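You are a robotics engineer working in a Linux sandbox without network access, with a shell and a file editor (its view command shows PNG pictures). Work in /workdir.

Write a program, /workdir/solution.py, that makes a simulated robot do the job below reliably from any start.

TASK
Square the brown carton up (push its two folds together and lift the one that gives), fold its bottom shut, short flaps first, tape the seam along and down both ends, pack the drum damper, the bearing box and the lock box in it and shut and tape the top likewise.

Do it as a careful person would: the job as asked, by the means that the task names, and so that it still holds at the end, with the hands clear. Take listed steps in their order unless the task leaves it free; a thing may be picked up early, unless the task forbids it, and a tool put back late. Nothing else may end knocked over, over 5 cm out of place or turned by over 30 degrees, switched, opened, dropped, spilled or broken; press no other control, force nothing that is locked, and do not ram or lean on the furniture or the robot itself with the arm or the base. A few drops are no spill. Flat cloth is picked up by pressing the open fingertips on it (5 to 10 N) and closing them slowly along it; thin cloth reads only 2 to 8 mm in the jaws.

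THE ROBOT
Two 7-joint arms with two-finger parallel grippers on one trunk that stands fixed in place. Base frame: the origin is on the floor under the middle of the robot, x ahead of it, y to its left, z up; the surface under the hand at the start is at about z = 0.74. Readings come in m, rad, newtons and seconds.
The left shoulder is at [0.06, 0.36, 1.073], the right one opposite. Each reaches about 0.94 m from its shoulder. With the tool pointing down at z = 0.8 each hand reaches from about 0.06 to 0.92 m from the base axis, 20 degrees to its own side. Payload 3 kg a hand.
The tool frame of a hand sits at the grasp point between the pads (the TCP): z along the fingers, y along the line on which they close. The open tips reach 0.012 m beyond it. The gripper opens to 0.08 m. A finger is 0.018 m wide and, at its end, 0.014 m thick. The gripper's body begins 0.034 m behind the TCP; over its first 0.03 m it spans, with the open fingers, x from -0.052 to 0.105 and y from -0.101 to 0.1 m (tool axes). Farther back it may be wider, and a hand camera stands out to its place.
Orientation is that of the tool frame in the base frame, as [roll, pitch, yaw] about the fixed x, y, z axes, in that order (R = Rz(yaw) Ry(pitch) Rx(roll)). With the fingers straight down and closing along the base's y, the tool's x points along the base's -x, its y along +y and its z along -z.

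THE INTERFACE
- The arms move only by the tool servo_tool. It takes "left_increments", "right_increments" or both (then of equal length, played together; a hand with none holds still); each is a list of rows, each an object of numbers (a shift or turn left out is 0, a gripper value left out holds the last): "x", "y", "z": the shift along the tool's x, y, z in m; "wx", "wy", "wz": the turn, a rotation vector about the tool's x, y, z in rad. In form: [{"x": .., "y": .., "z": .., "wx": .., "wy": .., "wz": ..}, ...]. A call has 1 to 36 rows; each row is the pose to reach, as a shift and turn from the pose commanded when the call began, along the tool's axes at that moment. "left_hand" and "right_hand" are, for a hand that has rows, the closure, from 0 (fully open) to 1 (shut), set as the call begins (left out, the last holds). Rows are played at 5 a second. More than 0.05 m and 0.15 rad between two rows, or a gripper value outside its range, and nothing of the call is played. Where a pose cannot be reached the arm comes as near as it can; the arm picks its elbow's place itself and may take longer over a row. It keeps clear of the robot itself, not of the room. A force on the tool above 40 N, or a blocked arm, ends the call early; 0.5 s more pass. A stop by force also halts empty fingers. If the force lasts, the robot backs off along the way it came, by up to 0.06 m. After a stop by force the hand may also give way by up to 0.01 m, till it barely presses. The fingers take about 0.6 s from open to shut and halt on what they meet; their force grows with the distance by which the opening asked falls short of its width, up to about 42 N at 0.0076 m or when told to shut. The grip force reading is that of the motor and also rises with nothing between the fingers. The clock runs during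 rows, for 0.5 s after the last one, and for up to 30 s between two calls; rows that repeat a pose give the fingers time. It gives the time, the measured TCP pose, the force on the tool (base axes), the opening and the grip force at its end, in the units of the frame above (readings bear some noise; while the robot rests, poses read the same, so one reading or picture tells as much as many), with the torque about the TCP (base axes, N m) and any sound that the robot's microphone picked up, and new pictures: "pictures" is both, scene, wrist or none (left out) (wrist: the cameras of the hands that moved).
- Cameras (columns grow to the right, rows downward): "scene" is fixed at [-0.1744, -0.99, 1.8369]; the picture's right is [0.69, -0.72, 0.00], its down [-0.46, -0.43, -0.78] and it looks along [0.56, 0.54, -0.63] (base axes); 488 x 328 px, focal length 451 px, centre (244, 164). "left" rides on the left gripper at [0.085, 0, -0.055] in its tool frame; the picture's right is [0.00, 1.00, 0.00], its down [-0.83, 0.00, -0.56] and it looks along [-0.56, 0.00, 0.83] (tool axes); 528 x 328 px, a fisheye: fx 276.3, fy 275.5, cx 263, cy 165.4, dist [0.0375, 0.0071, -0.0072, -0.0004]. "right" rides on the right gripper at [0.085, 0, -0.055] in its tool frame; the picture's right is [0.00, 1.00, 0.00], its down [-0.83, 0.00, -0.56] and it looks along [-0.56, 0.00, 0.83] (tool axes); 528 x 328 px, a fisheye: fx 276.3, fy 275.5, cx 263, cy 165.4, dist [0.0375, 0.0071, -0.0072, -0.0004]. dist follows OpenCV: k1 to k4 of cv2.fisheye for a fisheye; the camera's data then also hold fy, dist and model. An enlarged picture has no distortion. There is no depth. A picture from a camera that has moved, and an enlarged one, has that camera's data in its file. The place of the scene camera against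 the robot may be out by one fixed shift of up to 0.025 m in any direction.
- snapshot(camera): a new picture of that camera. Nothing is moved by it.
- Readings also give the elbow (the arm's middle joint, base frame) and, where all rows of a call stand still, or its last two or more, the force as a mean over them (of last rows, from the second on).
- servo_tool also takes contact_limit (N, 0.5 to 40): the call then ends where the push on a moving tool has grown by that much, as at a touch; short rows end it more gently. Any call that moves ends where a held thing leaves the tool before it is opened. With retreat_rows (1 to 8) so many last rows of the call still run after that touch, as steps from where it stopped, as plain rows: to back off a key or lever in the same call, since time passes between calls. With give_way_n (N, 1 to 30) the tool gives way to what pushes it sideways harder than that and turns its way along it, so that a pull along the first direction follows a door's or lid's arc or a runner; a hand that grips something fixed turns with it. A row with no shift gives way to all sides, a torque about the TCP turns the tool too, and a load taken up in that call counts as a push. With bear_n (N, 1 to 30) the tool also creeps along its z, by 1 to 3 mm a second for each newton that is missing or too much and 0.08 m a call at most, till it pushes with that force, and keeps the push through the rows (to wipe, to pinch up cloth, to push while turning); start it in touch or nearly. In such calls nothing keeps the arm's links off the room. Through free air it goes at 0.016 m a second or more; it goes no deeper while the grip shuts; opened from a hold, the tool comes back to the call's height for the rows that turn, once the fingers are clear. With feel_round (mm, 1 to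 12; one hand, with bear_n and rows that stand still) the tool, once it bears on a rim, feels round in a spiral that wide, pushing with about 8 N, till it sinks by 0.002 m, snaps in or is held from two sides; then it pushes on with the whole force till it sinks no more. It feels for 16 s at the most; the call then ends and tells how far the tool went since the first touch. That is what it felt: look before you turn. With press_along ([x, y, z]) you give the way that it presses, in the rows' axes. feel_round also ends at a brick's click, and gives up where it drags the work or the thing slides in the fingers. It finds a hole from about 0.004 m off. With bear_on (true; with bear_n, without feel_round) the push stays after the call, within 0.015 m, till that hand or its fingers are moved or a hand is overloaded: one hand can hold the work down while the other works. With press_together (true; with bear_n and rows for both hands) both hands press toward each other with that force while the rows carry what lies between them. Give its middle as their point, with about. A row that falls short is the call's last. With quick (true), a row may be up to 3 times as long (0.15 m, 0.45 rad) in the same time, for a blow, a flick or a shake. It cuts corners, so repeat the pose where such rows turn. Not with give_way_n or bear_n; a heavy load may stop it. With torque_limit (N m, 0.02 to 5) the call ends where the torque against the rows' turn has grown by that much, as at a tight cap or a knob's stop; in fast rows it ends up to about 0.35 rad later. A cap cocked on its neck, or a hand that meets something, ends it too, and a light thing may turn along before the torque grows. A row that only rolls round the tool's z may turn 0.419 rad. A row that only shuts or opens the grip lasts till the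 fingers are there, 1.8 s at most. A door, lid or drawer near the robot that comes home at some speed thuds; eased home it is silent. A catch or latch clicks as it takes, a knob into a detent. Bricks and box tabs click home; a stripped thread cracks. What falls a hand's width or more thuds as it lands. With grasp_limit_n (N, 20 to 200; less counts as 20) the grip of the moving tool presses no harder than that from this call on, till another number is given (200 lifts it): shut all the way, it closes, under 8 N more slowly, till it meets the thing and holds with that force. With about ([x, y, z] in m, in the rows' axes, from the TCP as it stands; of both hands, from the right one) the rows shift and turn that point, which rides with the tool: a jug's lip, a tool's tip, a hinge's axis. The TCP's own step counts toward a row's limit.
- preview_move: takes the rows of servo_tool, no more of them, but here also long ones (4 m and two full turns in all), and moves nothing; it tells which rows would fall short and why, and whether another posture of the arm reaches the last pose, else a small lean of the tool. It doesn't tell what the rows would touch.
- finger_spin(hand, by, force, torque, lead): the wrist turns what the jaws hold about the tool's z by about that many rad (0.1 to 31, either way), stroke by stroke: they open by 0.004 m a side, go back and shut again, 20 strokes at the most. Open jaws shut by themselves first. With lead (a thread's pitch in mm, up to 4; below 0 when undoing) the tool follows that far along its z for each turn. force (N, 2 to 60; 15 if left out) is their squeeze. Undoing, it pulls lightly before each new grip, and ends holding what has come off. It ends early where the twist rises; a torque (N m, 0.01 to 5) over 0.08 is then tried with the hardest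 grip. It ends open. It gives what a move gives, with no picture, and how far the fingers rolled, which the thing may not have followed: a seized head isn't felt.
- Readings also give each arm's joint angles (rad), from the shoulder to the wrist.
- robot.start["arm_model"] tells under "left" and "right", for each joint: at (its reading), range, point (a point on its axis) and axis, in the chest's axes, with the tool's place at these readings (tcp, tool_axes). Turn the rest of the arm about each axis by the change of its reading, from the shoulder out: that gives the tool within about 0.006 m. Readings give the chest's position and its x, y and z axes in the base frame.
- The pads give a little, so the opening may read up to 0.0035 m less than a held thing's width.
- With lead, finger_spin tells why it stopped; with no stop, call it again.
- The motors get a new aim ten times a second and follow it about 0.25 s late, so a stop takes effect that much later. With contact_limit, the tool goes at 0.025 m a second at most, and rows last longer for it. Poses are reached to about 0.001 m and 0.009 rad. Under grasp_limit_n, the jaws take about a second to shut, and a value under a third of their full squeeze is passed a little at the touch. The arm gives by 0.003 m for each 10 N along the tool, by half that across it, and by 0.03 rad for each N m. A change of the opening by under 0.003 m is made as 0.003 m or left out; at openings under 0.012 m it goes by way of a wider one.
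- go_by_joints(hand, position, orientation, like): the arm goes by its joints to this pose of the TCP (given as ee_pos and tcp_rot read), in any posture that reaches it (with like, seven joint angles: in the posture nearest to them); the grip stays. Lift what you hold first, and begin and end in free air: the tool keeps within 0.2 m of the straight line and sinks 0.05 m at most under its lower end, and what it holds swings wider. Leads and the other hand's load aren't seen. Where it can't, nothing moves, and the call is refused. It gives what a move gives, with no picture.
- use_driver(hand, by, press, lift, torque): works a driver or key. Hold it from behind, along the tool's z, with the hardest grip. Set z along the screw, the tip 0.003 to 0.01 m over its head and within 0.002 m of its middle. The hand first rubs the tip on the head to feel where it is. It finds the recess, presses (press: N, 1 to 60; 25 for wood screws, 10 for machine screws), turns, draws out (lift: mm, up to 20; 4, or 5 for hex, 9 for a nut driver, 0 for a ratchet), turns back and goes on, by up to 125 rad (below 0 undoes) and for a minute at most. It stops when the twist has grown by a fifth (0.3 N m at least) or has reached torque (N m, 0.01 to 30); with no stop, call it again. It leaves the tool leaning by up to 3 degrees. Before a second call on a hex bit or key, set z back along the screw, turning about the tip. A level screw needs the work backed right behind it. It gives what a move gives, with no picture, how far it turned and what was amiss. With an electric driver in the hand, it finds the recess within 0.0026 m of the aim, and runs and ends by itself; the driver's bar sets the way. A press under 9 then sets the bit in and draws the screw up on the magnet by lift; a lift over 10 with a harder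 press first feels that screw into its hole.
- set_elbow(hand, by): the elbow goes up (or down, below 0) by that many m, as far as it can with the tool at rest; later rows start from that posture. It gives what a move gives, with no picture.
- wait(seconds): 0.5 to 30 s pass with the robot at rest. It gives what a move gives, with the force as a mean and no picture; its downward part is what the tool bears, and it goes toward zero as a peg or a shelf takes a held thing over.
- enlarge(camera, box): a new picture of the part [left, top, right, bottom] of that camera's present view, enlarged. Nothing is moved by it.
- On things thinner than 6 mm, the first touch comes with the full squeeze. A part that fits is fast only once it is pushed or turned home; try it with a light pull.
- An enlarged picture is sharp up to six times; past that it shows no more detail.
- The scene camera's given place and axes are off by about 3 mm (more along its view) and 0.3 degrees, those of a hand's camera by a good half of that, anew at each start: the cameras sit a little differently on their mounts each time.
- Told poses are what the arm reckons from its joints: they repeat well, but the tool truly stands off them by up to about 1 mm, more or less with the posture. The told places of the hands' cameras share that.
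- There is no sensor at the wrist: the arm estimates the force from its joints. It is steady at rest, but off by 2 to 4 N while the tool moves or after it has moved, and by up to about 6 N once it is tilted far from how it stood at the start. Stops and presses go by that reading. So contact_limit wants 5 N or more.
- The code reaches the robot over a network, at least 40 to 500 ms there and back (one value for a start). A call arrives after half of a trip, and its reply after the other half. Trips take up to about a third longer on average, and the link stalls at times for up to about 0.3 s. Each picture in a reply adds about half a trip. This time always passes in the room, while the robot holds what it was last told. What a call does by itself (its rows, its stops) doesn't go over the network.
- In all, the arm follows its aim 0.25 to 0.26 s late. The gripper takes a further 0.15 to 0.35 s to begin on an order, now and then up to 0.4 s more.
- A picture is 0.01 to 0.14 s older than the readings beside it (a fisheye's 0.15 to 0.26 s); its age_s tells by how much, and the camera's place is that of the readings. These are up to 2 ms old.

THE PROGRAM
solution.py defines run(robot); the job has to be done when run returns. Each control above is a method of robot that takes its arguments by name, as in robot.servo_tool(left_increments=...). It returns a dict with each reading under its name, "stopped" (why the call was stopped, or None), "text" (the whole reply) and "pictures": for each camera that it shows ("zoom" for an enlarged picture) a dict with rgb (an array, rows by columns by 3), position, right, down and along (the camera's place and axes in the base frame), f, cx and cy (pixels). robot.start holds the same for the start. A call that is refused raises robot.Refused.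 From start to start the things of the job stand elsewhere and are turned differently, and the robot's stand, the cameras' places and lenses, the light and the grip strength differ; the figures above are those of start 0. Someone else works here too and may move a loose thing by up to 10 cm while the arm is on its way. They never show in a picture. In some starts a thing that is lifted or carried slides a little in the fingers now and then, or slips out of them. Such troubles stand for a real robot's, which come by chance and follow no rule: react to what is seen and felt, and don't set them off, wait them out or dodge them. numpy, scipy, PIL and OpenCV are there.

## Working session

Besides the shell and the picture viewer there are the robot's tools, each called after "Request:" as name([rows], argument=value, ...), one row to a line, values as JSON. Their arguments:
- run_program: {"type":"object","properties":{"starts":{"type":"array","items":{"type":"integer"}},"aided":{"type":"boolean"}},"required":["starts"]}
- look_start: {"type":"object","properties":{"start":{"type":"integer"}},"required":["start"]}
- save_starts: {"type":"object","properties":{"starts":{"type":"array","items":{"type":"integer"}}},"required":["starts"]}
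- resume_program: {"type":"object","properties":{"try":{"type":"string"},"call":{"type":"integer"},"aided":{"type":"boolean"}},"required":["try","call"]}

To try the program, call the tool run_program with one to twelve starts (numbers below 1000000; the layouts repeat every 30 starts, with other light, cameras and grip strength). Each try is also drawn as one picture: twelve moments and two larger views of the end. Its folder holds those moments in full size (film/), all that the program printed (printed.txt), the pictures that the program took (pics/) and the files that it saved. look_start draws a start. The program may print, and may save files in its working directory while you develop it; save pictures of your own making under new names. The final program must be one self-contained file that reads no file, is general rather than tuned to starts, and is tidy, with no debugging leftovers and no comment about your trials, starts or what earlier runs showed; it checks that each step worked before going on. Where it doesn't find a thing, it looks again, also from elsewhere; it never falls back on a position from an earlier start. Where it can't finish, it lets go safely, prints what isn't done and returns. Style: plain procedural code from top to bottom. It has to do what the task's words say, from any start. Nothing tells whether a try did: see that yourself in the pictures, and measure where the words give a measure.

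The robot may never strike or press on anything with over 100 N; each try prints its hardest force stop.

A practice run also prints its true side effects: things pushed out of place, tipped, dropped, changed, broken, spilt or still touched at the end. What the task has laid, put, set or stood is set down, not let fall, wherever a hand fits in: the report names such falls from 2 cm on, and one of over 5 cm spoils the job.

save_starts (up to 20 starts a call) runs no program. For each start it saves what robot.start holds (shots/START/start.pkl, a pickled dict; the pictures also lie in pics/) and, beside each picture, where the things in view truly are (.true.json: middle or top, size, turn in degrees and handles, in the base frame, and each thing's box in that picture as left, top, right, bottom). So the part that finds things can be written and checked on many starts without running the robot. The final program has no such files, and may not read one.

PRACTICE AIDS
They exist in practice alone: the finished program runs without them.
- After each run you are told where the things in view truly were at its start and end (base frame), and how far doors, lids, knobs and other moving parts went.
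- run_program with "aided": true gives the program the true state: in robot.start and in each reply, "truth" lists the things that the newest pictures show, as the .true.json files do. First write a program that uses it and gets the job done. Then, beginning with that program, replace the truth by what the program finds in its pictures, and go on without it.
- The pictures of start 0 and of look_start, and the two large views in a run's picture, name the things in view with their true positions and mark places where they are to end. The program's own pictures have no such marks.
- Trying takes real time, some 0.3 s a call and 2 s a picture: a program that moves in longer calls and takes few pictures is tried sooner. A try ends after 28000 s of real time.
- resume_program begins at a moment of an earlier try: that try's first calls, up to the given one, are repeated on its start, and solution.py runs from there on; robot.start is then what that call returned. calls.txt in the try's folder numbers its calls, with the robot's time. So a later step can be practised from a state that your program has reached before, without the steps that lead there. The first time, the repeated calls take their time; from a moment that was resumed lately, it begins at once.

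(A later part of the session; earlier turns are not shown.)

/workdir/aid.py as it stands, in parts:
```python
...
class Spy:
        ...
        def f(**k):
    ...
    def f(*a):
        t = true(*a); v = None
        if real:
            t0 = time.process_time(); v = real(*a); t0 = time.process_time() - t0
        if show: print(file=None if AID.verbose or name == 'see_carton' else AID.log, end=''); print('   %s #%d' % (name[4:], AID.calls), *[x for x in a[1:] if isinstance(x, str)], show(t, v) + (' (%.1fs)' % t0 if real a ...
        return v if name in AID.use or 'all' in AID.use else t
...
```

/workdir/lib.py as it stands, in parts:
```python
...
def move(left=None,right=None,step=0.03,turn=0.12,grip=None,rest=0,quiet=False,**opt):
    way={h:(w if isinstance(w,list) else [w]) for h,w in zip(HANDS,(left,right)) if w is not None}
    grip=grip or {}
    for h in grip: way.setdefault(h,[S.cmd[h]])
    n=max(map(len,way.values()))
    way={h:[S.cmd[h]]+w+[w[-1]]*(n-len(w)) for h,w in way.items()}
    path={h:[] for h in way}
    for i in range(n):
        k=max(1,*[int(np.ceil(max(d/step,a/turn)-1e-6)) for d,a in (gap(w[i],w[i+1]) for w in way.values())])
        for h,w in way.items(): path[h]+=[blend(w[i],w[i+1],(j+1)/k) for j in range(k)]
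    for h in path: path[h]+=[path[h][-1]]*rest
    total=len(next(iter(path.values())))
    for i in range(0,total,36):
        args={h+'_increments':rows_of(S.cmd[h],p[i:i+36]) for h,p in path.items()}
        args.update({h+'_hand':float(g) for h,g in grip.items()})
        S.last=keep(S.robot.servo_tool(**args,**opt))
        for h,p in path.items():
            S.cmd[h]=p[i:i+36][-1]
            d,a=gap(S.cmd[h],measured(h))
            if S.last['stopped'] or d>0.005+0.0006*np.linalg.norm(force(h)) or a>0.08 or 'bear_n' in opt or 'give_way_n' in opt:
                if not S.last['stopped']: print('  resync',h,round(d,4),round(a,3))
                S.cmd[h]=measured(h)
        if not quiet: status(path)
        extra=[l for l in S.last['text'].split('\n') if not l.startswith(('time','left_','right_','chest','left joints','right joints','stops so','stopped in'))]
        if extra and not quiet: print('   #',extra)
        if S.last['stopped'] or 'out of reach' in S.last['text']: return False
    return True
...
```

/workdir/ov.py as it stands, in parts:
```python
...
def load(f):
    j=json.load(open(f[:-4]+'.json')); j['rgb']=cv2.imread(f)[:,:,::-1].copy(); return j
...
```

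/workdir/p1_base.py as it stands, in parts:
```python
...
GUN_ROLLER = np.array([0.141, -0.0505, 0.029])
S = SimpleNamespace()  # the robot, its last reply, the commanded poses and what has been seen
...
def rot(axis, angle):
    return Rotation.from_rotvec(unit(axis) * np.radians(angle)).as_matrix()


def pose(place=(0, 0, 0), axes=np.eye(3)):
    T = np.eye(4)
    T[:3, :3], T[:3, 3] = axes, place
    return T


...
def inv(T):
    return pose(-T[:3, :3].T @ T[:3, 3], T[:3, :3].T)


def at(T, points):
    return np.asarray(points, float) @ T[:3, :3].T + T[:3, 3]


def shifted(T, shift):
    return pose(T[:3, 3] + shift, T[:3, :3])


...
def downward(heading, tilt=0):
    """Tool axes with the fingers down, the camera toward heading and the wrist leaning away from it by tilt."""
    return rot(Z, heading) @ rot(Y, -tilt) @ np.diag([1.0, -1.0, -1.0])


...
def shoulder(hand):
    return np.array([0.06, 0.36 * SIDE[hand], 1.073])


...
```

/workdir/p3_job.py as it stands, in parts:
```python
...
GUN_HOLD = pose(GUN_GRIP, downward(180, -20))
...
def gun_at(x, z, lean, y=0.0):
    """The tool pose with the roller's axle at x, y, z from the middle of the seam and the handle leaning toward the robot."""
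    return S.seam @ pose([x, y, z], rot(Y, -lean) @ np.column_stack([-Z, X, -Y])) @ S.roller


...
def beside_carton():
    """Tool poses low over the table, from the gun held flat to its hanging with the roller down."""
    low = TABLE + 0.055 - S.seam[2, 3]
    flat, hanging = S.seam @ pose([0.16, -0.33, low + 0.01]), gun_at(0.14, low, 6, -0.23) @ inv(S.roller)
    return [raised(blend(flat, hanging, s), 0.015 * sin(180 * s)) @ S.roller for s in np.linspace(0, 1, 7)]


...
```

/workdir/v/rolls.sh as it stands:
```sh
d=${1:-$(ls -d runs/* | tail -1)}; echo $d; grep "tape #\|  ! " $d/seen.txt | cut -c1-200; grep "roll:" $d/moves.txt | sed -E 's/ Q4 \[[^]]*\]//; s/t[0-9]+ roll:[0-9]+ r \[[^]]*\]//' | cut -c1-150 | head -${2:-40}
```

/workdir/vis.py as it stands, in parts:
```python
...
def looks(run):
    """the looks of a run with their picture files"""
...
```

```bash
cd /workdir && for s in 102 107 109; do echo "-- $s"; grep -E "^==|^   carton|  ! " runs/072_start$s/seen.txt | sed -E 's/dz .*SEEN/SEEN/' | cut -c1-150 | awk -v s=$s '(s==107 && /folding the top/)||(s!=107 && /folding the bottom/){p=1} p' | head -9; done; cat v/seg.sh; v/rolls.sh runs/072_start102 40 | grep "^#" | cut -c1-110
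```

```text
-- 102
== folding the bottom shut #84 t187
   carton #93 [0.6436, -0.081] yaw -0.1 shear 0.00 long [0.0, 0.0] SEEN [0.645, -0.0817] yaw 0.0 shear -0.01 long [0.0, 0.0]
   carton #104 [0.656, -0.0798] yaw -0.1 shear 0.00 long [0.0, 0.0] SEEN [0.6588, -0.0806] yaw -1.0 shear -0.01 long [0.0, 0.0]
== taping the bottom #121 t276
   carton #194 [0.6882, -0.0835] yaw 12.2 shear 0.00 long [90.0, 90.0] SEEN [0.6886, -0.0832] yaw 12.0 shear 0.01 long [78.0, 84.0]
  ! #203 ['check_tape:1371', 'tape_seam:1397'] ['right hand out of reach, approached as far as the arm can: row 18 (row 18: the arm is stretched; shor
  ! #203 short [('right', [0.8304, -0.0531, 1.037], [0.0137, 3.9058])] ['right hand out of reach, approached as far as the arm can: row 18 (row 18: th
  ! #204 ['check_tape:1371', 'tape_seam:1397'] ['right hand out of reach, approached as far as the arm can: row 2 (row 2: the arm is stretched; short 
  ! #204 short [('right', [0.8304, -0.0531, 1.037], [0.013, 3.4064])] ['right hand out of reach, approached as far as the arm can: row 2 (row 2: the a
-- 107
== folding the top shut #306 t610
== taping the top #326 t672
  ! #333 ['bring_gun:1271', 'tape_seam:1382'] ['right hand out of reach, approached as far as the arm can: row 25 (row 25: the arm is stretched; short
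  ! #334 short [('right', [0.789, -0.0216, 0.9795], [0.2134, 17.4908])] ['right hand out of reach, approached as far as the arm can: row 25 (row 25: t
  ! #337 ['withdraw_gun:1289', 'tape_seam:1383'] ['right hand out of reach, approached as far as the arm can: row 1 (row 1: the arm is stretched; shor
  ! #338 short [('right', [0.6899, -0.352, 0.805], [0.2427, 99.9391])] ['right hand out of reach, approached as far as the arm can: row 1 (row 1: the 
  ! #352 ['bring_gun:1271', 'tape_seam:1382'] ['right hand out of reach, approached as far as the arm can: row 26 (row 26: the arm is stretched; short
  ! #353 short [('right', [0.789, -0.0216, 0.9795], [0.2142, 17.7666])] ['right hand out of reach, approached as far as the arm can: row 26 (row 26: t
  ! #356 ['withdraw_gun:1289', 'tape_seam:1383'] ['right hand out of reach, approached as far as the arm can: row 1 (row 1: the arm is stretched; shor
-- 109
== folding the bottom shut #85 t169
   carton #94 [0.6446, -0.08] yaw 0.5 shear 0.02 long [0.0, 0.0] SEEN [0.6451, -0.0799] yaw 0.0 shear -0.01 long [0.0, 0.0]
   carton #105 [0.6547, -0.079] yaw 0.1 shear 0.02 long [0.0, -0.0] SEEN [0.6566, -0.0789] yaw 0.8 shear 0.04 long [0.0, 0.0]
== taping the bottom #124 t252
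   carton #190 [0.6678, -0.0855] yaw 7.3 shear 0.04 long [90.0, 90.0] SEEN [0.6684, -0.0845] yaw 7.4 shear 0.06 long [82.0, 84.0]
  ! #223 ['bring_gun:1271', 'tape_seam:1382'] ['right hand out of reach, approached as far as the arm can: row 29 (row 29: the arm is stretched; short
  ! #224 short [('right', [0.8288, -0.1217, 0.9795], [0.1615, 11.7413])] ['right hand out of reach, approached as far as the arm can: row 29 (row 29: 
  ! #227 ['withdraw_gun:1289', 'tape_seam:1383'] ['right hand out of reach, approached as far as the arm can: row 1 (row 1: the arm is stretched; shor
  ! #228 short [('right', [0.6847, -0.3814, 0.805], [0.2475, 105.6232])] ['right hand out of reach, approached as far as the arm can: row 1 (row 1: th
# usage: seg.sh dir first last
awk -v a=$2 -v b=$3 '{n=substr($1,2)+0; if(n>=a&&n<=b) print}' runs/$1/moves.txt | sed -E 's/ Q4 \[[^]]*\]//' | cut -c1-170
#140  F[1.5, 1.4, -5.8] w0.0218 aim [116.0, -50.5] lag [1.7, 0.5] L8
#141  F[2.9, 1.4, -5.4] w0.0218 aim [113.0, -50.5] lag [3.5, 0.3] L9 heard: rip
#142  F[4.8, 1.6, -6.8] w0.0218 aim [110.0, -40.5] lag [5.4, 0.3] L8
#143  F[2.1, 2.6, -4.3] w0.0218 aim [107.0, -10.0] lag [5.9, 1.3] L8 heard: rip, rip
#144  F[-3.3, 3.2, -4.5] w0.0218 aim [112.0, 8.0] lag [-2.0, -0.0] L8
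#145  F[-3.6, 2.6, -6.1] w0.0218 aim [99.0, 19.0] lag [-2.3, -0.3] L8
#146  F[-1.7, 3.0, -1.9] w0.0218 aim [99.0, 11.5] lag [-1.0, 1.2] L7 heard: rip
#147  F[-1.4, 3.0, 1.4] w0.0218 aim [99.0, 11.5] lag [-1.1, 2.2] L7
#148  F[-1.4, 3.0, 1.8] w0.0218 aim [99.0, 11.5] lag [-1.1, 2.9] L7
#149  F[-1.2, 3.2, 3.5] w0.0218 aim [99.0, 11.5] lag [-1.1, 3.5] L7
#150  F[-1.5, 2.9, 5.6] w0.0218 aim [80.0, 11.5] lag [-1.2, 3.4] L7 heard: rip
#151  F[-0.6, 2.9, 6.6] w0.0218 aim [55.0, 11.5] lag [-1.1, 3.5] L7 heard: rip
#152  F[0.2, 3.4, 6.8] w0.0218 aim [20.0, 11.5] lag [-1.4, 3.4] L7 heard: rip
#158  F[-2.0, 4.1, 5.3] w0.0218 aim [-34.5, 10.8] lag [0.7, 3.9] L9 heard: rip, rip, rip
#159  F[-1.7, 2.5, 3.7] w0.0218 aim [-100.0, 10.0] lag [2.0, 4.1] L9 heard: rip, rip, rip, rip
#160  F[-2.9, 2.5, -3.4] w0.0218 aim [-128.0, -12.0] lag [-1.8, -0.6] L9
#161  F[-7.0, 3.5, -5.1] w0.0218 aim [-124.0, -12.0] lag [-3.7, -3.1] L9 heard: rip
#162  F[-9.0, 3.3, -5.5] w0.0218 aim [-121.0, -12.0] lag [-4.9, -4.2] L8
#163  F[-9.6, 3.5, -6.1] w0.0218 aim [-119.0, -12.0] lag [-5.5, -4.6] L8
#164  F[-10.0, 3.2, -6.3] w0.0218 aim [-117.0, -12.0] lag [-6.2, -4.3] L8
#165  F[-10.4, 3.8, -6.7] w0.0218 aim [-115.0, -12.0] lag [-5.8, -5.0] L8
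#166  F[-10.9, 3.6, -7.0] w0.0218 aim [-113.0, -12.0] lag [-5.8, -4.9] L8
#167  F[-11.5, 3.5, -6.8] w0.0218 aim [-111.0, -12.0] lag [-6.6, -4.8] L7
#168  F[-10.6, 3.3, -7.6] w0.0218 aim [-109.0, -12.0] lag [-5.7, -5.6] L7
#169  F[-11.6, 3.0, -7.0] w0.0218 aim [-107.0, -12.0] lag [-6.3, -5.7] L6
#170  F[-10.6, 2.9, -7.4] w0.0218 aim [-105.0, -12.0] lag [-5.9, -5.1] L7
#171  F[-11.2, 3.3, -7.4] w0.0218 aim [-103.0, -12.0] lag [-5.9, -5.3] L7
#172  F[-10.2, 2.6, -8.4] w0.0218 aim [-101.0, -12.0] lag [-5.5, -5.5] L7
#173  F[-11.3, 2.2, -7.4] w0.0218 aim [-99.0, -12.0] lag [-5.9, -5.6] L6
#174  F[-10.0, 2.0, -3.9] w0.0218 aim [-117.5, -34.5] lag [-5.8, -4.3] L6
#175  F[-10.6, 1.6, -3.3] w0.0218 aim [-116.5, -50.5] lag [-5.8, -4.1] L6
#176  F[-5.5, 2.8, -5.8] w0.0218 aim [-118.5, -50.5] lag [-4.1, -1.8] L7 heard: snap
```

```bash
cd /workdir && grep -H "left the tool" runs/0[4-7]*/seen.txt | sed -E 's/runs\///; s/\/seen.txt//; s/: the held.*//; s/:[0-9]+//g; s/stopped in//' | grep -i gun | cut -c1-120; echo; grep -B3 -A0 "== folding the top" runs/072_start107/seen.txt | sed -E 's/dz .*SEEN/SEEN/' | cut -c1-150;  sed -n '/spreading/,/folding the top/p' runs/072_start107/seen.txt | grep -E "carton|  ! |==" | sed -E 's/dz .*SEEN.*//' | cut -c1-150; grep -E "tape #" runs/072_start109/seen.txt
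```

```text
047_start12:  ! #165 ['put_gun_back', 'tidy_gun']  row 9 (right hand)
048_start1:  ! #287 ['bring_gun', 'tape_seam']  row 5 (right hand)
048_start5:  ! #128 ['withdraw_gun', 'tape_seam']  row 5 (right hand)
057_start30:  ! #117 ['bring_gun', 'tape_seam']  row 5 (right hand)
057_start36:  ! #339 ['bring_gun', 'tape_seam']  row 8 (right hand)
062_start78:  ! #130 ['bring_gun', 'tape_seam']  row 4 (right hand)
063_start64:  ! #107 ['bring_gun', 'tape_seam']  row 6 (right hand)
063_start67:  ! #308 ['bring_gun', 'tape_seam']  row 7 (right hand)
071_start94:  ! #104 ['bring_gun', 'tape_seam']  row 8 (right hand)
072_start107:  ! #447 ['bring_gun', 'tape_seam']  row 6 (right hand)
072_start121:  ! #130 ['bring_gun', 'tape_seam']  row 27 (right hand)

   part #291 lock box true [0.719, 0.31] 0 err [1.9, -2.5] mm 1.2 deg
   carton #303 [0.6365, -0.0605] yaw 14.8 shear -0.04 long [-71.0, -71.0] SEEN [0.6393, -0.059] yaw 14.0 shear -0.04 long [-73.0, -72.0]
   inside #306 lock box True ([-0.022, 0.007, -0.078], -178.0, 3) seen True
== folding the top shut #306 t610
== spreading the top flaps #206 t418
   carton #215 [0.6485, -0.0771] yaw -2.1 shear -0.04 long [-71.0, -71.0] 
== packing the drum damper #215 t437
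   carton #230 [0.6485, -0.0763] yaw -2.0 shear -0.04 long [-71.0, -71.0] 
== packing the bearing box #233 t473
   carton #249 [0.6485, -0.0766] yaw -2.0 shear -0.04 long [-71.0, -71.0] 
== packing the lock box #252 t511
  ! #260 ['lower_into_carton:1132', 'pack:1147'] stopped in row 7 (left hand): the held thing left the tool; the commanded pose is now the measured on
   carton #265 [0.6485, -0.0766] yaw -2.0 shear -0.04 long [-71.0, -71.0] 
   carton #303 [0.6365, -0.0605] yaw 14.8 shear -0.04 long [-71.0, -71.0] 
== folding the top shut #306 t610
   tape #203 False ##########.................. ###############............. 
```

```bash
cd /workdir && sed -n '/packing the lock/,/folding the top/p' runs/072_start107/seen.txt | grep -E "part #" | cut -c1-110; bash v/seg.sh 072_start107 268 300 | sed -E 's/ t[0-9]+//' | cut -c1-100; for s in 109 101 104 103; do echo "-- $s"; v/rolls.sh runs/072_start$s 60 | grep "^#" | awk '/\[-128.0/{n++} n==1' | head -12 | awk '/116.0, -50.5\] lag \[[0-9]/ && NR>6{exit} {print}' | cut -c1-100; done
```

```text
   part #256 lock box true [0.886, 0.179] -8 err [2.1, -2.9] mm 0.5 deg
   part #273 lock box true [0.771, 0.151] 9 err [0.9, 0.5] mm 3.5 deg
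   part #278 lock box true [0.771, 0.151] -171 err [-1.8, 1.7] mm 0.7 deg
   part #291 lock box true [0.719, 0.31] 0 err [1.9, -2.5] mm 1.2 deg
#269 stand_by:584 r [0.6149, -0.2702, 1.1] F[-0.0, 3.0, -0.0] w0.0800
#270 search_part:708 l [0.5499, 0.1997, 1.0996] F[1.0, -0.0, -1.0] w0.0800
#274 make_ready:780 r [0.6148, -0.4406, 1.1] F[-0.0, 2.0, -0.0] w0.0800
#275 pick_up:723 l [0.5803, 0.2077, 0.9998] F[0.0, 0.0, 1.0] w0.0800
#276 pick_up:724 l [0.5803, 0.2077, 1.0001] F[0.0, 0.0, 1.0] w0.0800
#279 pick_up:735 l [0.7691, 0.152, 0.8062] F[0.0, 1.0, 1.0] w0.0718
#280 pick_up:736 l [0.7696, 0.1523, 0.7661] F[0.0, 0.0, 1.0] w0.0718
#281 set_jaws:223 l [0.7697, 0.1522, 0.7663] F[-0.0, 0.0, 1.0] w0.0488
#282 set_down:760 l [0.7207, 0.3101, 0.8205] F[0.0, 1.0, -0.0] w0.0488
#283 set_down:760 l [0.72, 0.3097, 0.7812] F[0.0, 1.0, 1.0] w0.0488
#284 set_down:763 l [0.7209, 0.3097, 0.7663] F[0.0, 1.0, 3.0] w0.0488
#285 set_jaws:223 l [0.7203, 0.3098, 0.7645] F[0.0, -0.0, 1.0] w0.0718
#286 lift_to:248 l [0.7204, 0.3102, 0.8796] F[0.0, 0.0, 1.0] w0.0718
#287 pick_up:723 l [0.722, 0.3104, 0.9901] F[1.0, 0.0, 0.0] w0.0718
#288 pick_up:724 l [0.7218, 0.3095, 0.9114] F[0.0, -1.0, 1.0] w0.0798
#289 straighten:264 l [0.7219, 0.3093, 0.9116] F[1.0, -0.0, 1.0] w0.0798
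#292 pick_up:735 l [0.6822, 0.3069, 0.8116] F[1.0, 0.0, 1.0] w0.0718
#293 pick_up:736 l [0.6822, 0.3079, 0.7707] F[1.0, -0.0, 1.0] w0.0718
#294 set_jaws:223 l [0.6823, 0.3075, 0.7711] F[2.0, -1.0, 1.0] w0.0488
#295 lower_into_carton:1132 l [0.5967, -0.0563, 0.8724] F[-1.0, 1.0, -1.0] w0.0488
#296 lower_into_carton:1134 l [0.5979, -0.0562, 0.8156] F[-2.0, 3.0, 8.0] w0.0488
#297 set_jaws:223 l [0.5977, -0.0563, 0.8163] F[0.0, 2.0, 2.0] w0.0578
#298 lift_to:248 l [0.5966, -0.0559, 0.9818] F[0.0, 0.0, 0.0] w0.0578
#299 stand_by:584 l [0.6148, 0.1102, 1.0999] F[1.0, -1.0, 1.0] w0.0798 r [0.6155, -0.2701, 1.1] F[2.
#300 straighten:264 l [0.6148, 0.1095, 1.1002] F[2.0, 1.0, 1.0] w0.0798
-- 109
#164  F[-1.0, 5.2, 2.1] w0.0218 aim [-128.0, -12.0] lag [-0.5, -0.2] L12
#165  F[-5.8, 5.5, 2.2] w0.0218 aim [-124.0, -12.0] lag [-1.7, -2.6] L11 heard: rip
#166  F[-8.2, 4.3, 3.5] w0.0218 aim [-121.0, -12.0] lag [-3.2, -3.4] L10
#167  F[-9.4, 4.6, 2.4] w0.0218 aim [-119.0, -12.0] lag [-3.6, -4.8] L10
#168  F[-11.8, 4.6, 1.4] w0.0218 aim [-117.0, -12.0] lag [-3.9, -4.4] L10
#169  F[-11.9, 4.8, 2.4] w0.0218 aim [-115.0, -12.0] lag [-4.8, -4.7] L10
#170  F[-9.8, 4.8, 2.5] w0.0218 aim [-117.5, -34.5] lag [-3.6, -4.6] L9 heard: rip
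#171  F[-10.9, 5.4, 2.7] w0.0218 aim [-116.5, -50.5] lag [-4.4, -4.7] L9
#172  F[-3.3, 4.2, 0.3] w0.0221 aim [-118.5, -50.5] lag [0.4, -0.3] L10 heard: snap
-- 101
#162  F[0.1, 1.3, -0.9] w0.0220 aim [-128.0, -12.0] lag [-1.4, 2.9] L9
#163  F[-4.8, 1.1, -1.4] w0.0223 aim [-124.0, -12.0] lag [-3.5, 0.5] L8 heard: rip
#164  F[-7.0, 1.3, -1.1] w0.0227 aim [-121.0, -12.0] lag [-4.1, 0.2] L8 heard: rip
#165  F[-3.6, 1.7, -1.3] w0.0231 aim [-117.5, -34.5] lag [-4.5, 0.1] L8 heard: rip
#166  F[-5.6, 0.7, -0.4] w0.0234 aim [-116.5, -50.5] lag [-4.6, 0.2] L8
#167  F[-0.4, 1.2, -3.1] w0.0241 aim [-118.5, -50.5] lag [-2.2, 3.0] L8
#168  F[0.3, 1.6, -2.2] w0.0241 aim [-117.5, -50.5] lag [-1.5, 2.9] L9
#169  F[-1.3, 0.2, -1.8] w0.0241 aim [-116.0, -50.5] lag [-2.2, 2.3] L8
#170  F[-4.2, 1.8, -0.3] w0.0241 aim [-114.0, -50.5] lag [-3.6, 2.9] L8
#171  F[-8.6, 0.6, 1.9] w0.0241 aim [-112.0, -50.5] lag [-6.0, 2.7] L8
-- 104
#139  F[3.3, -1.6, -4.4] w0.0220 aim [-128.0, -12.0] lag [-2.0, -2.3] L11
#140  F[3.7, -3.0, -5.5] w0.0220 aim [-124.0, -12.0] lag [-2.6, -2.5] L11
#141  F[3.4, -3.2, -5.2] w0.0220 aim [-121.0, -12.0] lag [-2.2, -2.4] L11
#142  F[1.2, -3.4, -5.2] w0.0220 aim [-119.0, -12.0] lag [-3.8, -3.9] L11
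#143  F[-1.4, -3.1, -4.9] w0.0220 aim [-117.0, -12.0] lag [-4.5, -4.1] L11 heard: rip
#144  F[-0.5, -2.3, -4.8] w0.0223 aim [-117.5, -34.5] lag [-4.5, -4.7] L11 heard: rip
#145  F[-0.5, -1.8, -5.4] w0.0226 aim [-116.5, -50.5] lag [-3.9, -4.8] L10
#146  F[2.4, -2.3, -4.7] w0.0232 aim [-118.5, -50.5] lag [-1.9, -2.1] L11
#147  F[3.2, -2.4, -4.6] w0.0232 aim [-117.5, -50.5] lag [-1.7, -1.6] L11
#148  F[-0.3, -2.2, -3.8] w0.0232 aim [-116.0, -50.5] lag [-3.2, -2.3] L11
#149  F[-3.0, -3.1, -1.8] w0.0232 aim [-114.0, -50.5] lag [-5.1, -2.3] L10
#150  F[-4.5, -3.7, -0.3] w0.0233 aim [-112.0, -50.5] lag [-6.1, -1.5] L10
-- 103
#146  F[0.1, 2.8, -3.0] w0.0218 aim [-128.0, -12.0] lag [1.1, -1.1] L10
#147  F[-1.5, 3.2, -3.5] w0.0218 aim [-124.0, -12.0] lag [1.7, 0.4] L9
#148  F[-5.1, 2.8, -4.2] w0.0218 aim [-121.0, -12.0] lag [-0.0, -2.1] L8
#149  F[-5.3, 2.5, -4.9] w0.0218 aim [-119.0, -12.0] lag [-0.4, -2.6] L9
#150  F[-7.4, 2.2, -3.8] w0.0218 aim [-117.0, -12.0] lag [-1.0, -3.3] L8
#151  F[-9.5, 1.8, -3.5] w0.0218 aim [-115.0, -12.0] lag [-1.4, -3.5] L8
#152  F[-9.1, 2.3, -2.3] w0.0218 aim [-117.5, -34.5] lag [-1.6, -3.1] L8
```

```bash
cd /workdir && cat > v/cut.py <<'E'
import sys,re,glob
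for d in sorted(sum([glob.glob('runs/%s_*'%a) for a in sys.argv[1:]],[])):
    L=[l for l in open(d+'/moves.txt') if ' roll:' in l]
    def P(l):
        F=eval(re.search(r'F(\[.*?\])',l)[1]); w=float(re.search(r' w([\d.]+)',l)[1]); a=eval(re.search(r'aim (\[.*?\])',l)[1]); g=eval(re.search(r'lag (\[.*?\])',l)[1])
        return dict(F=F,w=w,a=a,g=g,s=''.join(x[0] for x in re.findall(r'rip|snap',l)))
    R=[P(l) for l in L]
    for i,r in enumerate(R):
        if r['a'][1]==-12 and (i==0 or R[i-1]['a'][1]!=-12):
            j=i
            while j<len(R) and R[j]['a'][0]<0: j+=1
            seg=R[i:j]; f=r
            cut=[x for x in seg if x['a'][1]<-45]
            if len(cut)==2 and cut[-1]['s'][-1:]=='s' and '-a' not in sys.argv: print('.',end=''); continue
            print('\n'+d[5:],' '.join('%d:%.0f/%.0f/%d%s'%(-x['a'][0],x['F'][0]-f['F'][0],x['g'][0]-f['g'][0],round((x['w']-f['w'])*1e4),x['s']) + ('|' if k+1<len(seg) and seg[k+1]['a'][1]!=x['a'][1] else '') for k,x in enumerate(seg) if k),end='')
E
python3 v/cut.py 066 067 070 071 072
```

```text
066_start61 124:-1/-1/0 121:-0/-1/0 119:-1/-2/0 117:-4/-2/0r 115:-5/-3/2 113:-6/-4/5r 111:-7/-4/8 109:-7/-4/11| 118:-4/-4/16r| 117:-4/-4/17 118:-0/-1/17 117:-7/-4/17 116:-11/-6/20 114:-12/-6/23
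066_start61 124:-1/0/0 121:-0/1/0 119:-4/-1/0r 117:-6/-2/0 115:-6/-2/0 113:-7/-2/4r 111:-6/-2/7 109:-6/-2/11| 118:-5/-2/15r| 117:-6/-2/16 118:0/1/17 117:-6/-2/17 116:-10/-4/20 114:-10/-4/23
066_start61 124:-1/0/0 121:-3/-1/0 119:-5/-2/0r 117:-6/-2/2 115:-5/-2/5r 113:-6/-2/8 111:-6/-3/11| 118:-5/-2/17r| 117:-4/-3/17 118:-0/2/19 117:-8/-3/17 116:-9/-3/22 114:-10/-3/25
066_start61 124:-2/-0/0 121:-1/-0/0 119:-3/-1/0r 117:-5/-2/0 115:-6/-2/1 113:-6/-3/2r 111:-6/-3/5 109:-8/-2/11| 118:-5/-3/15r| 117:-5/-3/16 118:-1/1/17 117:-8/-3/17 116:-10/-4/19 114:-11/-5/22 112:-11/-5/27
066_start61 124:-0/0/0 121:0/0/0 119:-3/-0/0 117:-4/-1/0r 115:-5/-1/2r 113:-5/-2/4 111:-5/-2/8 109:-6/-2/11| 118:-5/-2/16r| 117:-5/-1/17 118:-0/2/19 117:-6/-3/17 116:-9/-4/20 114:-10/-4/23
066_start61 124:-1/0/0 121:-3/-2/0 119:-5/-3/0r 117:-5/-3/2 115:-5/-3/5r 113:-5/-3/10| 118:-4/-3/13r| 117:-5/-2/16 118:-0/1/17 117:-3/-1/16 116:-8/-4/17 114:-10/-3/20 112:-11/-4/23
066_start61 124:1/0/0 121:0/-0/0 119:-2/-1/0 117:-3/-1/0r 115:-4/-2/1 113:-4/-1/5r 111:-5/-2/8 109:-5/-2/11| 118:-2/-1/16r| 117:-4/-2/17 118:0/1/17 117:-5/-2/17 116:-8/-4/19 114:-9/-5/20 112:-10/-5/27
067_start71 124:-0/0/0 121:-4/-1/0r| 117:-4/-2/2r| 116:-4/-2/4r 118:-2/1/11 117:-2/0/11 116:-2/1/11 114:-4/-2/11s
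070_start71 124:-4/-1/0 121:-5/-2/2r| 117:-6/-3/4r| 116:-6/-2/9 118:-1/0/15 117:-2/0/14 116:-4/-2/14s
071_start71 124:-0/-0/0 121:-4/-2/0r| 117:-5/-2/2r| 116:-6/-2/5r 118:-1/0/11 117:-2/1/11 116:-3/-1/11s
071_start71 124:-5/-2/0r 121:-6/-2/4 119:-7/-3/6r| 117:-6/-3/11r| 116:-6/-2/17sr 118:-2/0/22r 117:-3/0/21s
071_start92 124:2/0/0 121:-1/-2/0r| 117:-2/-2/0r| 116:-3/-3/0r 118:0/1/0 117:-2/-2/0s...
071_start94 124:-2/0/0 121:-5/-1/0r| 117:-7/-2/0r| 116:-6/-3/0r 118:1/1/0 117:-4/-2/0s.
071_start95 124:-3/-1/0 121:-5/-2/0r| 117:-5/-3/0r| 116:-6/-3/0r 118:-1/1/0 117:-2/-1/0s
071_start95 124:-4/-2/0 121:-5/-4/0r| 117:-9/-5/0r| 116:-9/-6/0sr 118:-0/0/4r 117:-3/-2/4s..
071_start97 124:-2/-0/0 121:-4/-2/0 119:-6/-2/0r| 117:-8/-3/0r| 116:-7/-3/0r 118:-1/1/0 117:-4/-2/0s
071_start97 124:-2/-0/0 121:-5/-2/0r| 117:-6/-3/0r| 116:-8/-3/0rsr 118:-2/1/0 117:-6/-2/0s
071_start98 124:-0/0/0 121:-5/-1/0r| 117:-6/-2/0r| 116:-6/-2/0r 118:-0/1/4 117:-3/-0/3s.
072_start100 124:0/-1/0 121:-3/-2/0 119:-4/-3/0r| 117:-4/-3/0r| 116:-8/-4/0r 118:-0/0/0 117:-3/-2/0s.
072_start101 124:-5/-2/3r 121:-7/-3/7r| 117:-4/-3/11r| 116:-6/-3/14 118:-0/-1/21 117:0/-0/21 116:-1/-1/21 114:-4/-2/21 112:-9/-5/21
072_start101 124:-0/0/0 121:-5/-0/0 119:-6/-2/0r| 117:-8/-2/2r| 116:-7/-2/4r 118:-0/1/12 117:-2/1/12 116:-4/-0/12s
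072_start101 124:-2/0/0 121:-8/-2/0r| 117:-6/-2/4r| 116:-7/-3/6sr 118:-3/1/13r 117:-3/1/13 116:-5/-1/13s.
072_start103 124:-2/1/0 121:-5/-1/0 119:-5/-2/0 117:-8/-2/0 115:-10/-2/0| 117:-9/-3/0
072_start103 124:1/0/0 121:-3/-1/0r| 117:-3/-1/0r| 116:-5/-1/0r 118:0/1/0 117:0/1/0 116:-3/-2/0s.
072_start104 124:0/-1/0 121:0/-0/0 119:-2/-2/0 117:-5/-2/0r| 117:-4/-2/3r| 116:-4/-2/6 118:-1/0/12 117:-0/0/12 116:-4/-1/12 114:-6/-3/12 112:-8/-4/13
072_start104 124:-2/-1/0r 121:-4/-2/0 119:-5/-2/0 117:-5/-2/2 115:-6/-2/4r| 117:-4/-3/7r| 116:-4/-2/12 118:-1/0/18 117:-1/-0/18s
072_start104 124:0/-0/0 121:-4/-2/0r| 117:-5/-3/1r| 116:-5/-4/3rsr 118:-0/0/12 117:-1/1/10s
072_start105 124:-0/1/0 121:-3/-0/0r| 117:-5/-2/0r| 116:-5/-2/0r 118:1/1/0 117:-3/-0/0s
072_start105 124:0/0/0 121:-5/-2/0r| 117:-5/-3/0r| 116:-5/-3/0rsr 118:1/2/0 117:-3/-1/0s
072_start106 124:-5/-0/0 121:-8/-2/0r| 117:-9/-3/0r| 116:-10/-2/0r 118:-5/0/0 117:-5/1/0s
072_start106 124:-2/-0/0 121:-6/-2/0r| 117:-5/-4/0r| 116:-7/-5/0rsr 118:-2/0/0 117:-4/-2/0s
072_start107 124:-1/0/0 121:-5/-1/0r| 117:-5/-2/0r| 116:-5/-2/0r 118:-2/2/2 117:-3/-1/2s
072_start108 124:-1/-0/0 121:-7/-2/0r| 117:-6/-4/0r| 116:-9/-4/0r 118:-1/-1/1 117:-5/-2/1s..
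072_start99 124:-1/1/0 121:-4/-1/0r| 117:-6/-2/0r| 116:-5/-1/0r 118:-1/1/0 117:-3/0/0s
072_start99 124:-0/0/0 121:-4/-2/0r| 117:-6/-3/0r| 116:-6/-4/0rsr 118:-2/1/0 117:-8/-3/0s
```

```bash
cd /workdir
python3 - <<'E'
exec(''.join(open(f).read() for f in ('p1_base.py','p2_see.py','p3_job.py')))
def stretch(T,hand='right'):
    x,y,z=at(inv(T),shoulder(hand)); return np.hypot(np.hypot(x,y)-0.088,z+0.21)
S.roller=pose(-GUN_ROLLER)@GUN_HOLD
for x,y,yaw in ((.655,-.08,0),(.668,-.085,7.4),(.639,-.059,14),(.67,-.04,0),(.685,-.08,0),(.69,-.06,0),(.675,-.08,6)):
  for z in (.917,.844):
    S.seam=pose([x,y,z],rot(Z,yaw)); lane=beside_carton()
    print((x,y,yaw,z),'lane %.3f end %.3f wall %.3f top %.3f'%(max(map(stretch,lane)),stretch(shifted(lane[-1],S.seam[:3,1]*.23)),stretch(gun_at(.132,-.05,7)),stretch(gun_at(.111,.019,3))),
      'view %.3f %.3f'%tuple(stretch(S.seam@pose([.145,0,.12],downward(0,t))) for t in (8,14)))
E
python3 - <<'E'
import json
L=json.load(open('/workdir/runs/072_start121/looks.json')); print([(l['n'],l['call']) for l in L][-16:-11])
E
ls runs/072_start121/pics | grep png | tail -16 | head -4
```

```text
(0.655, -0.08, 0, 0.917) lane 0.670 end 0.660 wall 0.648 top 0.653 view 0.695 0.675
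(0.655, -0.08, 0, 0.844) lane 0.670 end 0.660 wall 0.648 top 0.645 view 0.682 0.662
(0.668, -0.085, 7.4, 0.917) lane 0.734 end 0.698 wall 0.686 top 0.691 view 0.710 0.688
(0.668, -0.085, 7.4, 0.844) lane 0.734 end 0.698 wall 0.685 top 0.683 view 0.697 0.676
(0.639, -0.059, 14, 0.917) lane 0.744 end 0.695 wall 0.684 top 0.689 view 0.697 0.675
(0.639, -0.059, 14, 0.844) lane 0.744 end 0.695 wall 0.683 top 0.681 view 0.684 0.663
(0.67, -0.04, 0, 0.917) lane 0.677 end 0.681 wall 0.669 top 0.673 view 0.724 0.703
(0.67, -0.04, 0, 0.844) lane 0.677 end 0.681 wall 0.669 top 0.666 view 0.711 0.692
(0.685, -0.08, 0, 0.917) lane 0.699 end 0.690 wall 0.678 top 0.682 view 0.723 0.702
(0.685, -0.08, 0, 0.844) lane 0.699 end 0.690 wall 0.677 top 0.675 view 0.710 0.690
(0.69, -0.06, 0, 0.917) lane 0.700 end 0.697 wall 0.686 top 0.690 view 0.734 0.714
(0.69, -0.06, 0, 0.844) lane 0.700 end 0.697 wall 0.685 top 0.682 view 0.722 0.702
(0.675, -0.08, 6, 0.917) lane 0.730 end 0.700 wall 0.689 top 0.693 view 0.717 0.696
(0.675, -0.08, 6, 0.844) lane 0.730 end 0.700 wall 0.688 top 0.686 view 0.705 0.684
[(9, 94), (10, 105), (11, 126), (12, 136), (13, 139)]
131_right.png
156_right.png
162_right.png
168_right.png
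```

```bash
cd /workdir; wc -l p1_base.py p2_see.py p3_job.py; cat p1_base.py
```

```text
  268 p1_base.py
  277 p2_see.py
  904 p3_job.py
 1449 total
"""Square up a flat carton, shut and tape its bottom, pack three parts, shut and tape its top.

Lengths are in m and angles in degrees. Poses are 4 x 4 matrices in the base frame.
"""
import re
from contextlib import suppress
from types import SimpleNamespace

import cv2
import numpy as np
from scipy.spatial.transform import Rotation

X, Y, Z = np.eye(3)
HANDS = ("left", "right")
SIDE = {"left": 1, "right": -1}
TABLE = 0.74

# The carton: inner length and width, wall height, flap length, board thickness.
LENGTH, WIDTH, WALL, FLAP, BOARD = 0.21, 0.15, 0.101, 0.076, 0.0035

DAMPER, BEARING, LOCK = "drum damper", "bearing box", "lock box"
PARTS = {DAMPER: (0.166, 0.026, 0.027), BEARING: (0.056, 0.056, 0.024), LOCK: (0.09, 0.05, 0.038)}

# The tape gun's frame lies on the table under its middle, x toward its roller.
GUN_HANDLE = 0.022
GUN_GRIP = np.array([-0.041, -0.017, 0.029])
GUN_ROLLER = np.array([0.141, -0.0505, 0.029])

S = SimpleNamespace()  # the robot, its last reply, the commanded poses and what has been seen


class NotDone(Exception):
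    """A step could not be finished."""


def must(worked, trouble):
    if not worked:
        raise NotDone(trouble)


# ---------------------------------------------------------------- geometry

def unit(v):
    return np.asarray(v, float) / np.linalg.norm(v)


def sin(angle):
    return np.sin(np.radians(angle))


def cos(angle):
    return np.cos(np.radians(angle))


def wrap(angle, period=360):
    return (angle + period / 2) % period - period / 2


def bearing_of(v):
    return np.degrees(np.arctan2(v[1], v[0]))


def rot(axis, angle):
    return Rotation.from_rotvec(unit(axis) * np.radians(angle)).as_matrix()


def pose(place=(0, 0, 0), axes=np.eye(3)):
    T = np.eye(4)
    T[:3, :3], T[:3, 3] = axes, place
    return T


def on_table(x, y, yaw=0):
    return pose([x, y, TABLE], rot(Z, yaw))


def inv(T):
    return pose(-T[:3, :3].T @ T[:3, 3], T[:3, :3].T)


def at(T, points):
    return np.asarray(points, float) @ T[:3, :3].T + T[:3, 3]


def shifted(T, shift):
    return pose(T[:3, 3] + shift, T[:3, :3])


def raised(T, height):
    return shifted(T, Z * height)


def turn_between(A, B):
    return Rotation.from_matrix(A[:3, :3].T @ B[:3, :3]).as_rotvec()


def apart(A, B):
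    return np.linalg.norm(A[:3, 3] - B[:3, 3]), np.degrees(np.linalg.norm(turn_between(A, B)))


def blend(A, B, s):
    turn = Rotation.from_rotvec(s * turn_between(A, B)).as_matrix()
    return pose(A[:3, 3] + s * (B[:3, 3] - A[:3, 3]), A[:3, :3] @ turn)


def corners(low, high):
    return np.array([(x, y, z) for x in (low[0], high[0]) for y in (low[1], high[1]) for z in (low[2], high[2])])


def downward(heading, tilt=0):
    """Tool axes with the fingers down, the camera toward heading and the wrist leaning away from it by tilt."""
    return rot(Z, heading) @ rot(Y, -tilt) @ np.diag([1.0, -1.0, -1.0])


def fingertip(place, axes, edge):
    """The tool pose that puts a fingertip edge at place: +1 is the camera's side, -1 the other."""
    return pose(place, axes) @ pose([-0.008 * edge, 0, -0.012])


def shoulder(hand):
    return np.array([0.06, 0.36 * SIDE[hand], 1.073])


def azimuth(hand, T):
    return bearing_of(at(T, [0, 0, -0.21]) - shoulder(hand))


def wrist_roll(hand, T):
    """About how far the last joint is turned at T; it has room from -209 to 119."""
    x, y = T[:3, 0], T[:3, 1]
    return wrap(SIDE[hand] * (bearing_of([x[0] - y[1], x[1] + y[0]]) - azimuth(hand, T)) - 135) - 45


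def heading_of(hand, T):
    """The camera's heading, counted within the range that the wrist can roll through."""
    return azimuth(hand, T) + SIDE[hand] * (wrist_roll(hand, T) + 180)


def in_reach(hand, T, stretch=0.695):
    """Whether the arm gets to T with room left in its wrist and no more stretch than that from shoulder to wrist."""
    x, y, z = at(inv(T), shoulder(hand))
    out = (at(T, [0, 0, -0.21]) - shoulder(hand))[:2]
    lean = np.degrees(np.arcsin(T[:2, 2] @ unit(out)))
    return np.hypot(np.hypot(x, y) - 0.088, z + 0.21) < stretch and -190 < wrist_roll(hand, T) < 90 and lean < 150 * np.linalg.norm(out) - 46


# ---------------------------------------------------------------- moving

def reading(hand, name):
    return np.array(S.reply[f"{hand}_{name}"])


def measured(hand):
    return pose(reading(hand, "ee_pos"), Rotation.from_euler("xyz", reading(hand, "tcp_rot")).as_matrix())


def jaws(hand):
    return float(reading(hand, "gripper_width"))


def row_to(start, T):
    values = [*at(inv(start), T[:3, 3]), *turn_between(start, T)]
    return dict(zip(("x", "y", "z", "wx", "wy", "wz"), map(float, values)))


def rows_through(ways, step, turn):
    """Poses at most step and turn apart that take each hand through its way, all hands in time with each other."""
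    legs = max(map(len, ways.values()))
    ways = {hand: [S.aim[hand]] + way + [way[-1]] * (legs - len(way)) for hand, way in ways.items()}
    rows = []
    for i in range(legs):
        count = max(1, int(np.ceil(max(np.max(np.divide(apart(way[i], way[i + 1]), (step, turn))) for way in ways.values()))))
        rows += [{hand: blend(way[i], way[i + 1], (k + 1) / count) for hand, way in ways.items()} for k in range(count)]
    return rows


def play(rows, options):
    """Play the rows in one call. Returns whether all hands got to the last one. A stop also ends the push of a resting hand."""
    increments = {f"{hand}_increments": [row_to(S.aim[hand], row[hand]) for row in rows] for hand in rows[0]}
    S.reply = S.robot.servo_tool(**increments, **options)
    S.sounds += re.findall(r"\b(?:rip|snap)\b", S.reply["text"])
    if S.reply["stopped"]:
        S.aim = {hand: measured(hand) for hand in HANDS}
        return False
    arrived = True
    for hand, T in rows[-1].items():
        distance, angle = apart(T, measured(hand))
        allowed = 0.005 if f"{hand} hand out of reach" in S.reply["text"] else 0.012
        short = distance > allowed + 0.0006 * np.linalg.norm(reading(hand, "contact_force")) or angle > 5
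        S.aim[hand] = measured(hand) if short else T
        arrived = arrived and not short
    return arrived


def move(left=None, right=None, step=0.04, turn=8.0, rest=0, opening=None, **options):
    """Take the hands through their poses together. Returns whether they went all the way.

    A single row at which the arms would come too near each other is left out.
    """
    ways = {hand: way if isinstance(way, list) else [way] for hand, way in zip(HANDS, (left, right)) if way is not None}
    for hand, width in (opening or {}).items():
        ways.setdefault(hand, [S.aim[hand]])
        options[f"{hand}_hand"] = float(np.clip(1 - width / 0.08, 0, 1))
    rows, left_out, S.sounds = rows_through(ways, step, turn), 0, []
    rows += rows[-1:] * rest
    while rows:
        if play(rows[:36], options):
            rows = rows[36:]
            continue
        near = re.search(r"row (\d+): the arm would meet", S.reply["text"])
        if not near or left_out == 3:
            return False
        rows, left_out = rows[int(near[1]):] or rows[-1:], left_out + 1
        rows = rows_through({hand: [row[hand] for row in rows] for hand in ways}, 0.045, 8.2)
    return True


def go(left=None, right=None, **options):
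    must(move(left, right, **options), f"a hand was held up ({S.reply['stopped'] or 'it fell short'})")


def set_jaws(hand, width):
    move(opening={hand: width}, rest=4)
    return jaws(hand)


def way_to(hand, T, start=None):
    """Poses on a straight line to T that roll the wrist round the side where it has room."""
    start = S.aim[hand] if start is None else start
    first, last = heading_of(hand, start), heading_of(hand, T)
    A, B = start @ pose(axes=rot(Z, first)), T @ pose(axes=rot(Z, last))
    return [blend(A, B, s) @ pose(axes=rot(Z, -first - s * (last - first))) for s in np.linspace(0, 1, 7)[1:]]


def travel(left=None, right=None, **options):
    """Take the hands through free air; an arm that runs out of room in a joint changes its posture and goes on."""
    goals = {hand: T for hand, T in zip(HANDS, (left, right)) if T is not None}
    if not move(**{hand: way_to(hand, T) for hand, T in goals.items()}, **options):
        must(not S.reply["stopped"], f"a hand was held up ({S.reply['stopped']})")
        straighten(goals)
        go(**{hand: way_to(hand, T) for hand, T in goals.items()}, **options)


def lift_to(height, hands=HANDS):
    """Draw the hands straight up, if they are lower."""
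    ways = {hand: raised(S.aim[hand], height - S.aim[hand][2, 3]) for hand in hands if S.aim[hand][2, 3] < height - 0.005}
    if ways:
        move(**ways)


def back_off():
    """Draw both hands back from whatever they bear on, and up."""
    move(*(raised(S.aim[hand] @ pose([0, 0, -0.04]), 0.03) for hand in HANDS))
    lift_to(1.05)


def straighten(hands=HANDS):
    """Bring the arms back to their plain posture, in which all joints have room. The hands must be in free air."""
    for hand in hands:
        joints, T = reading(hand, "joint angles"), S.aim[hand]
        if abs(joints[2]) > 0.35 or abs(joints[4]) > 1.6:
            plain = np.radians([-SIDE[hand] * azimuth(hand, T), 20, 0, 105, 0, 55, wrist_roll(hand, T)])
            with suppress(S.robot.Refused):
                S.reply = S.robot.go_by_joints(hand=hand, position=T[:3, 3].tolist(), like=plain.tolist(),
                                               orientation=Rotation.from_matrix(T[:3, :3]).as_euler("xyz").tolist())
                S.aim[hand] = measured(hand)
```

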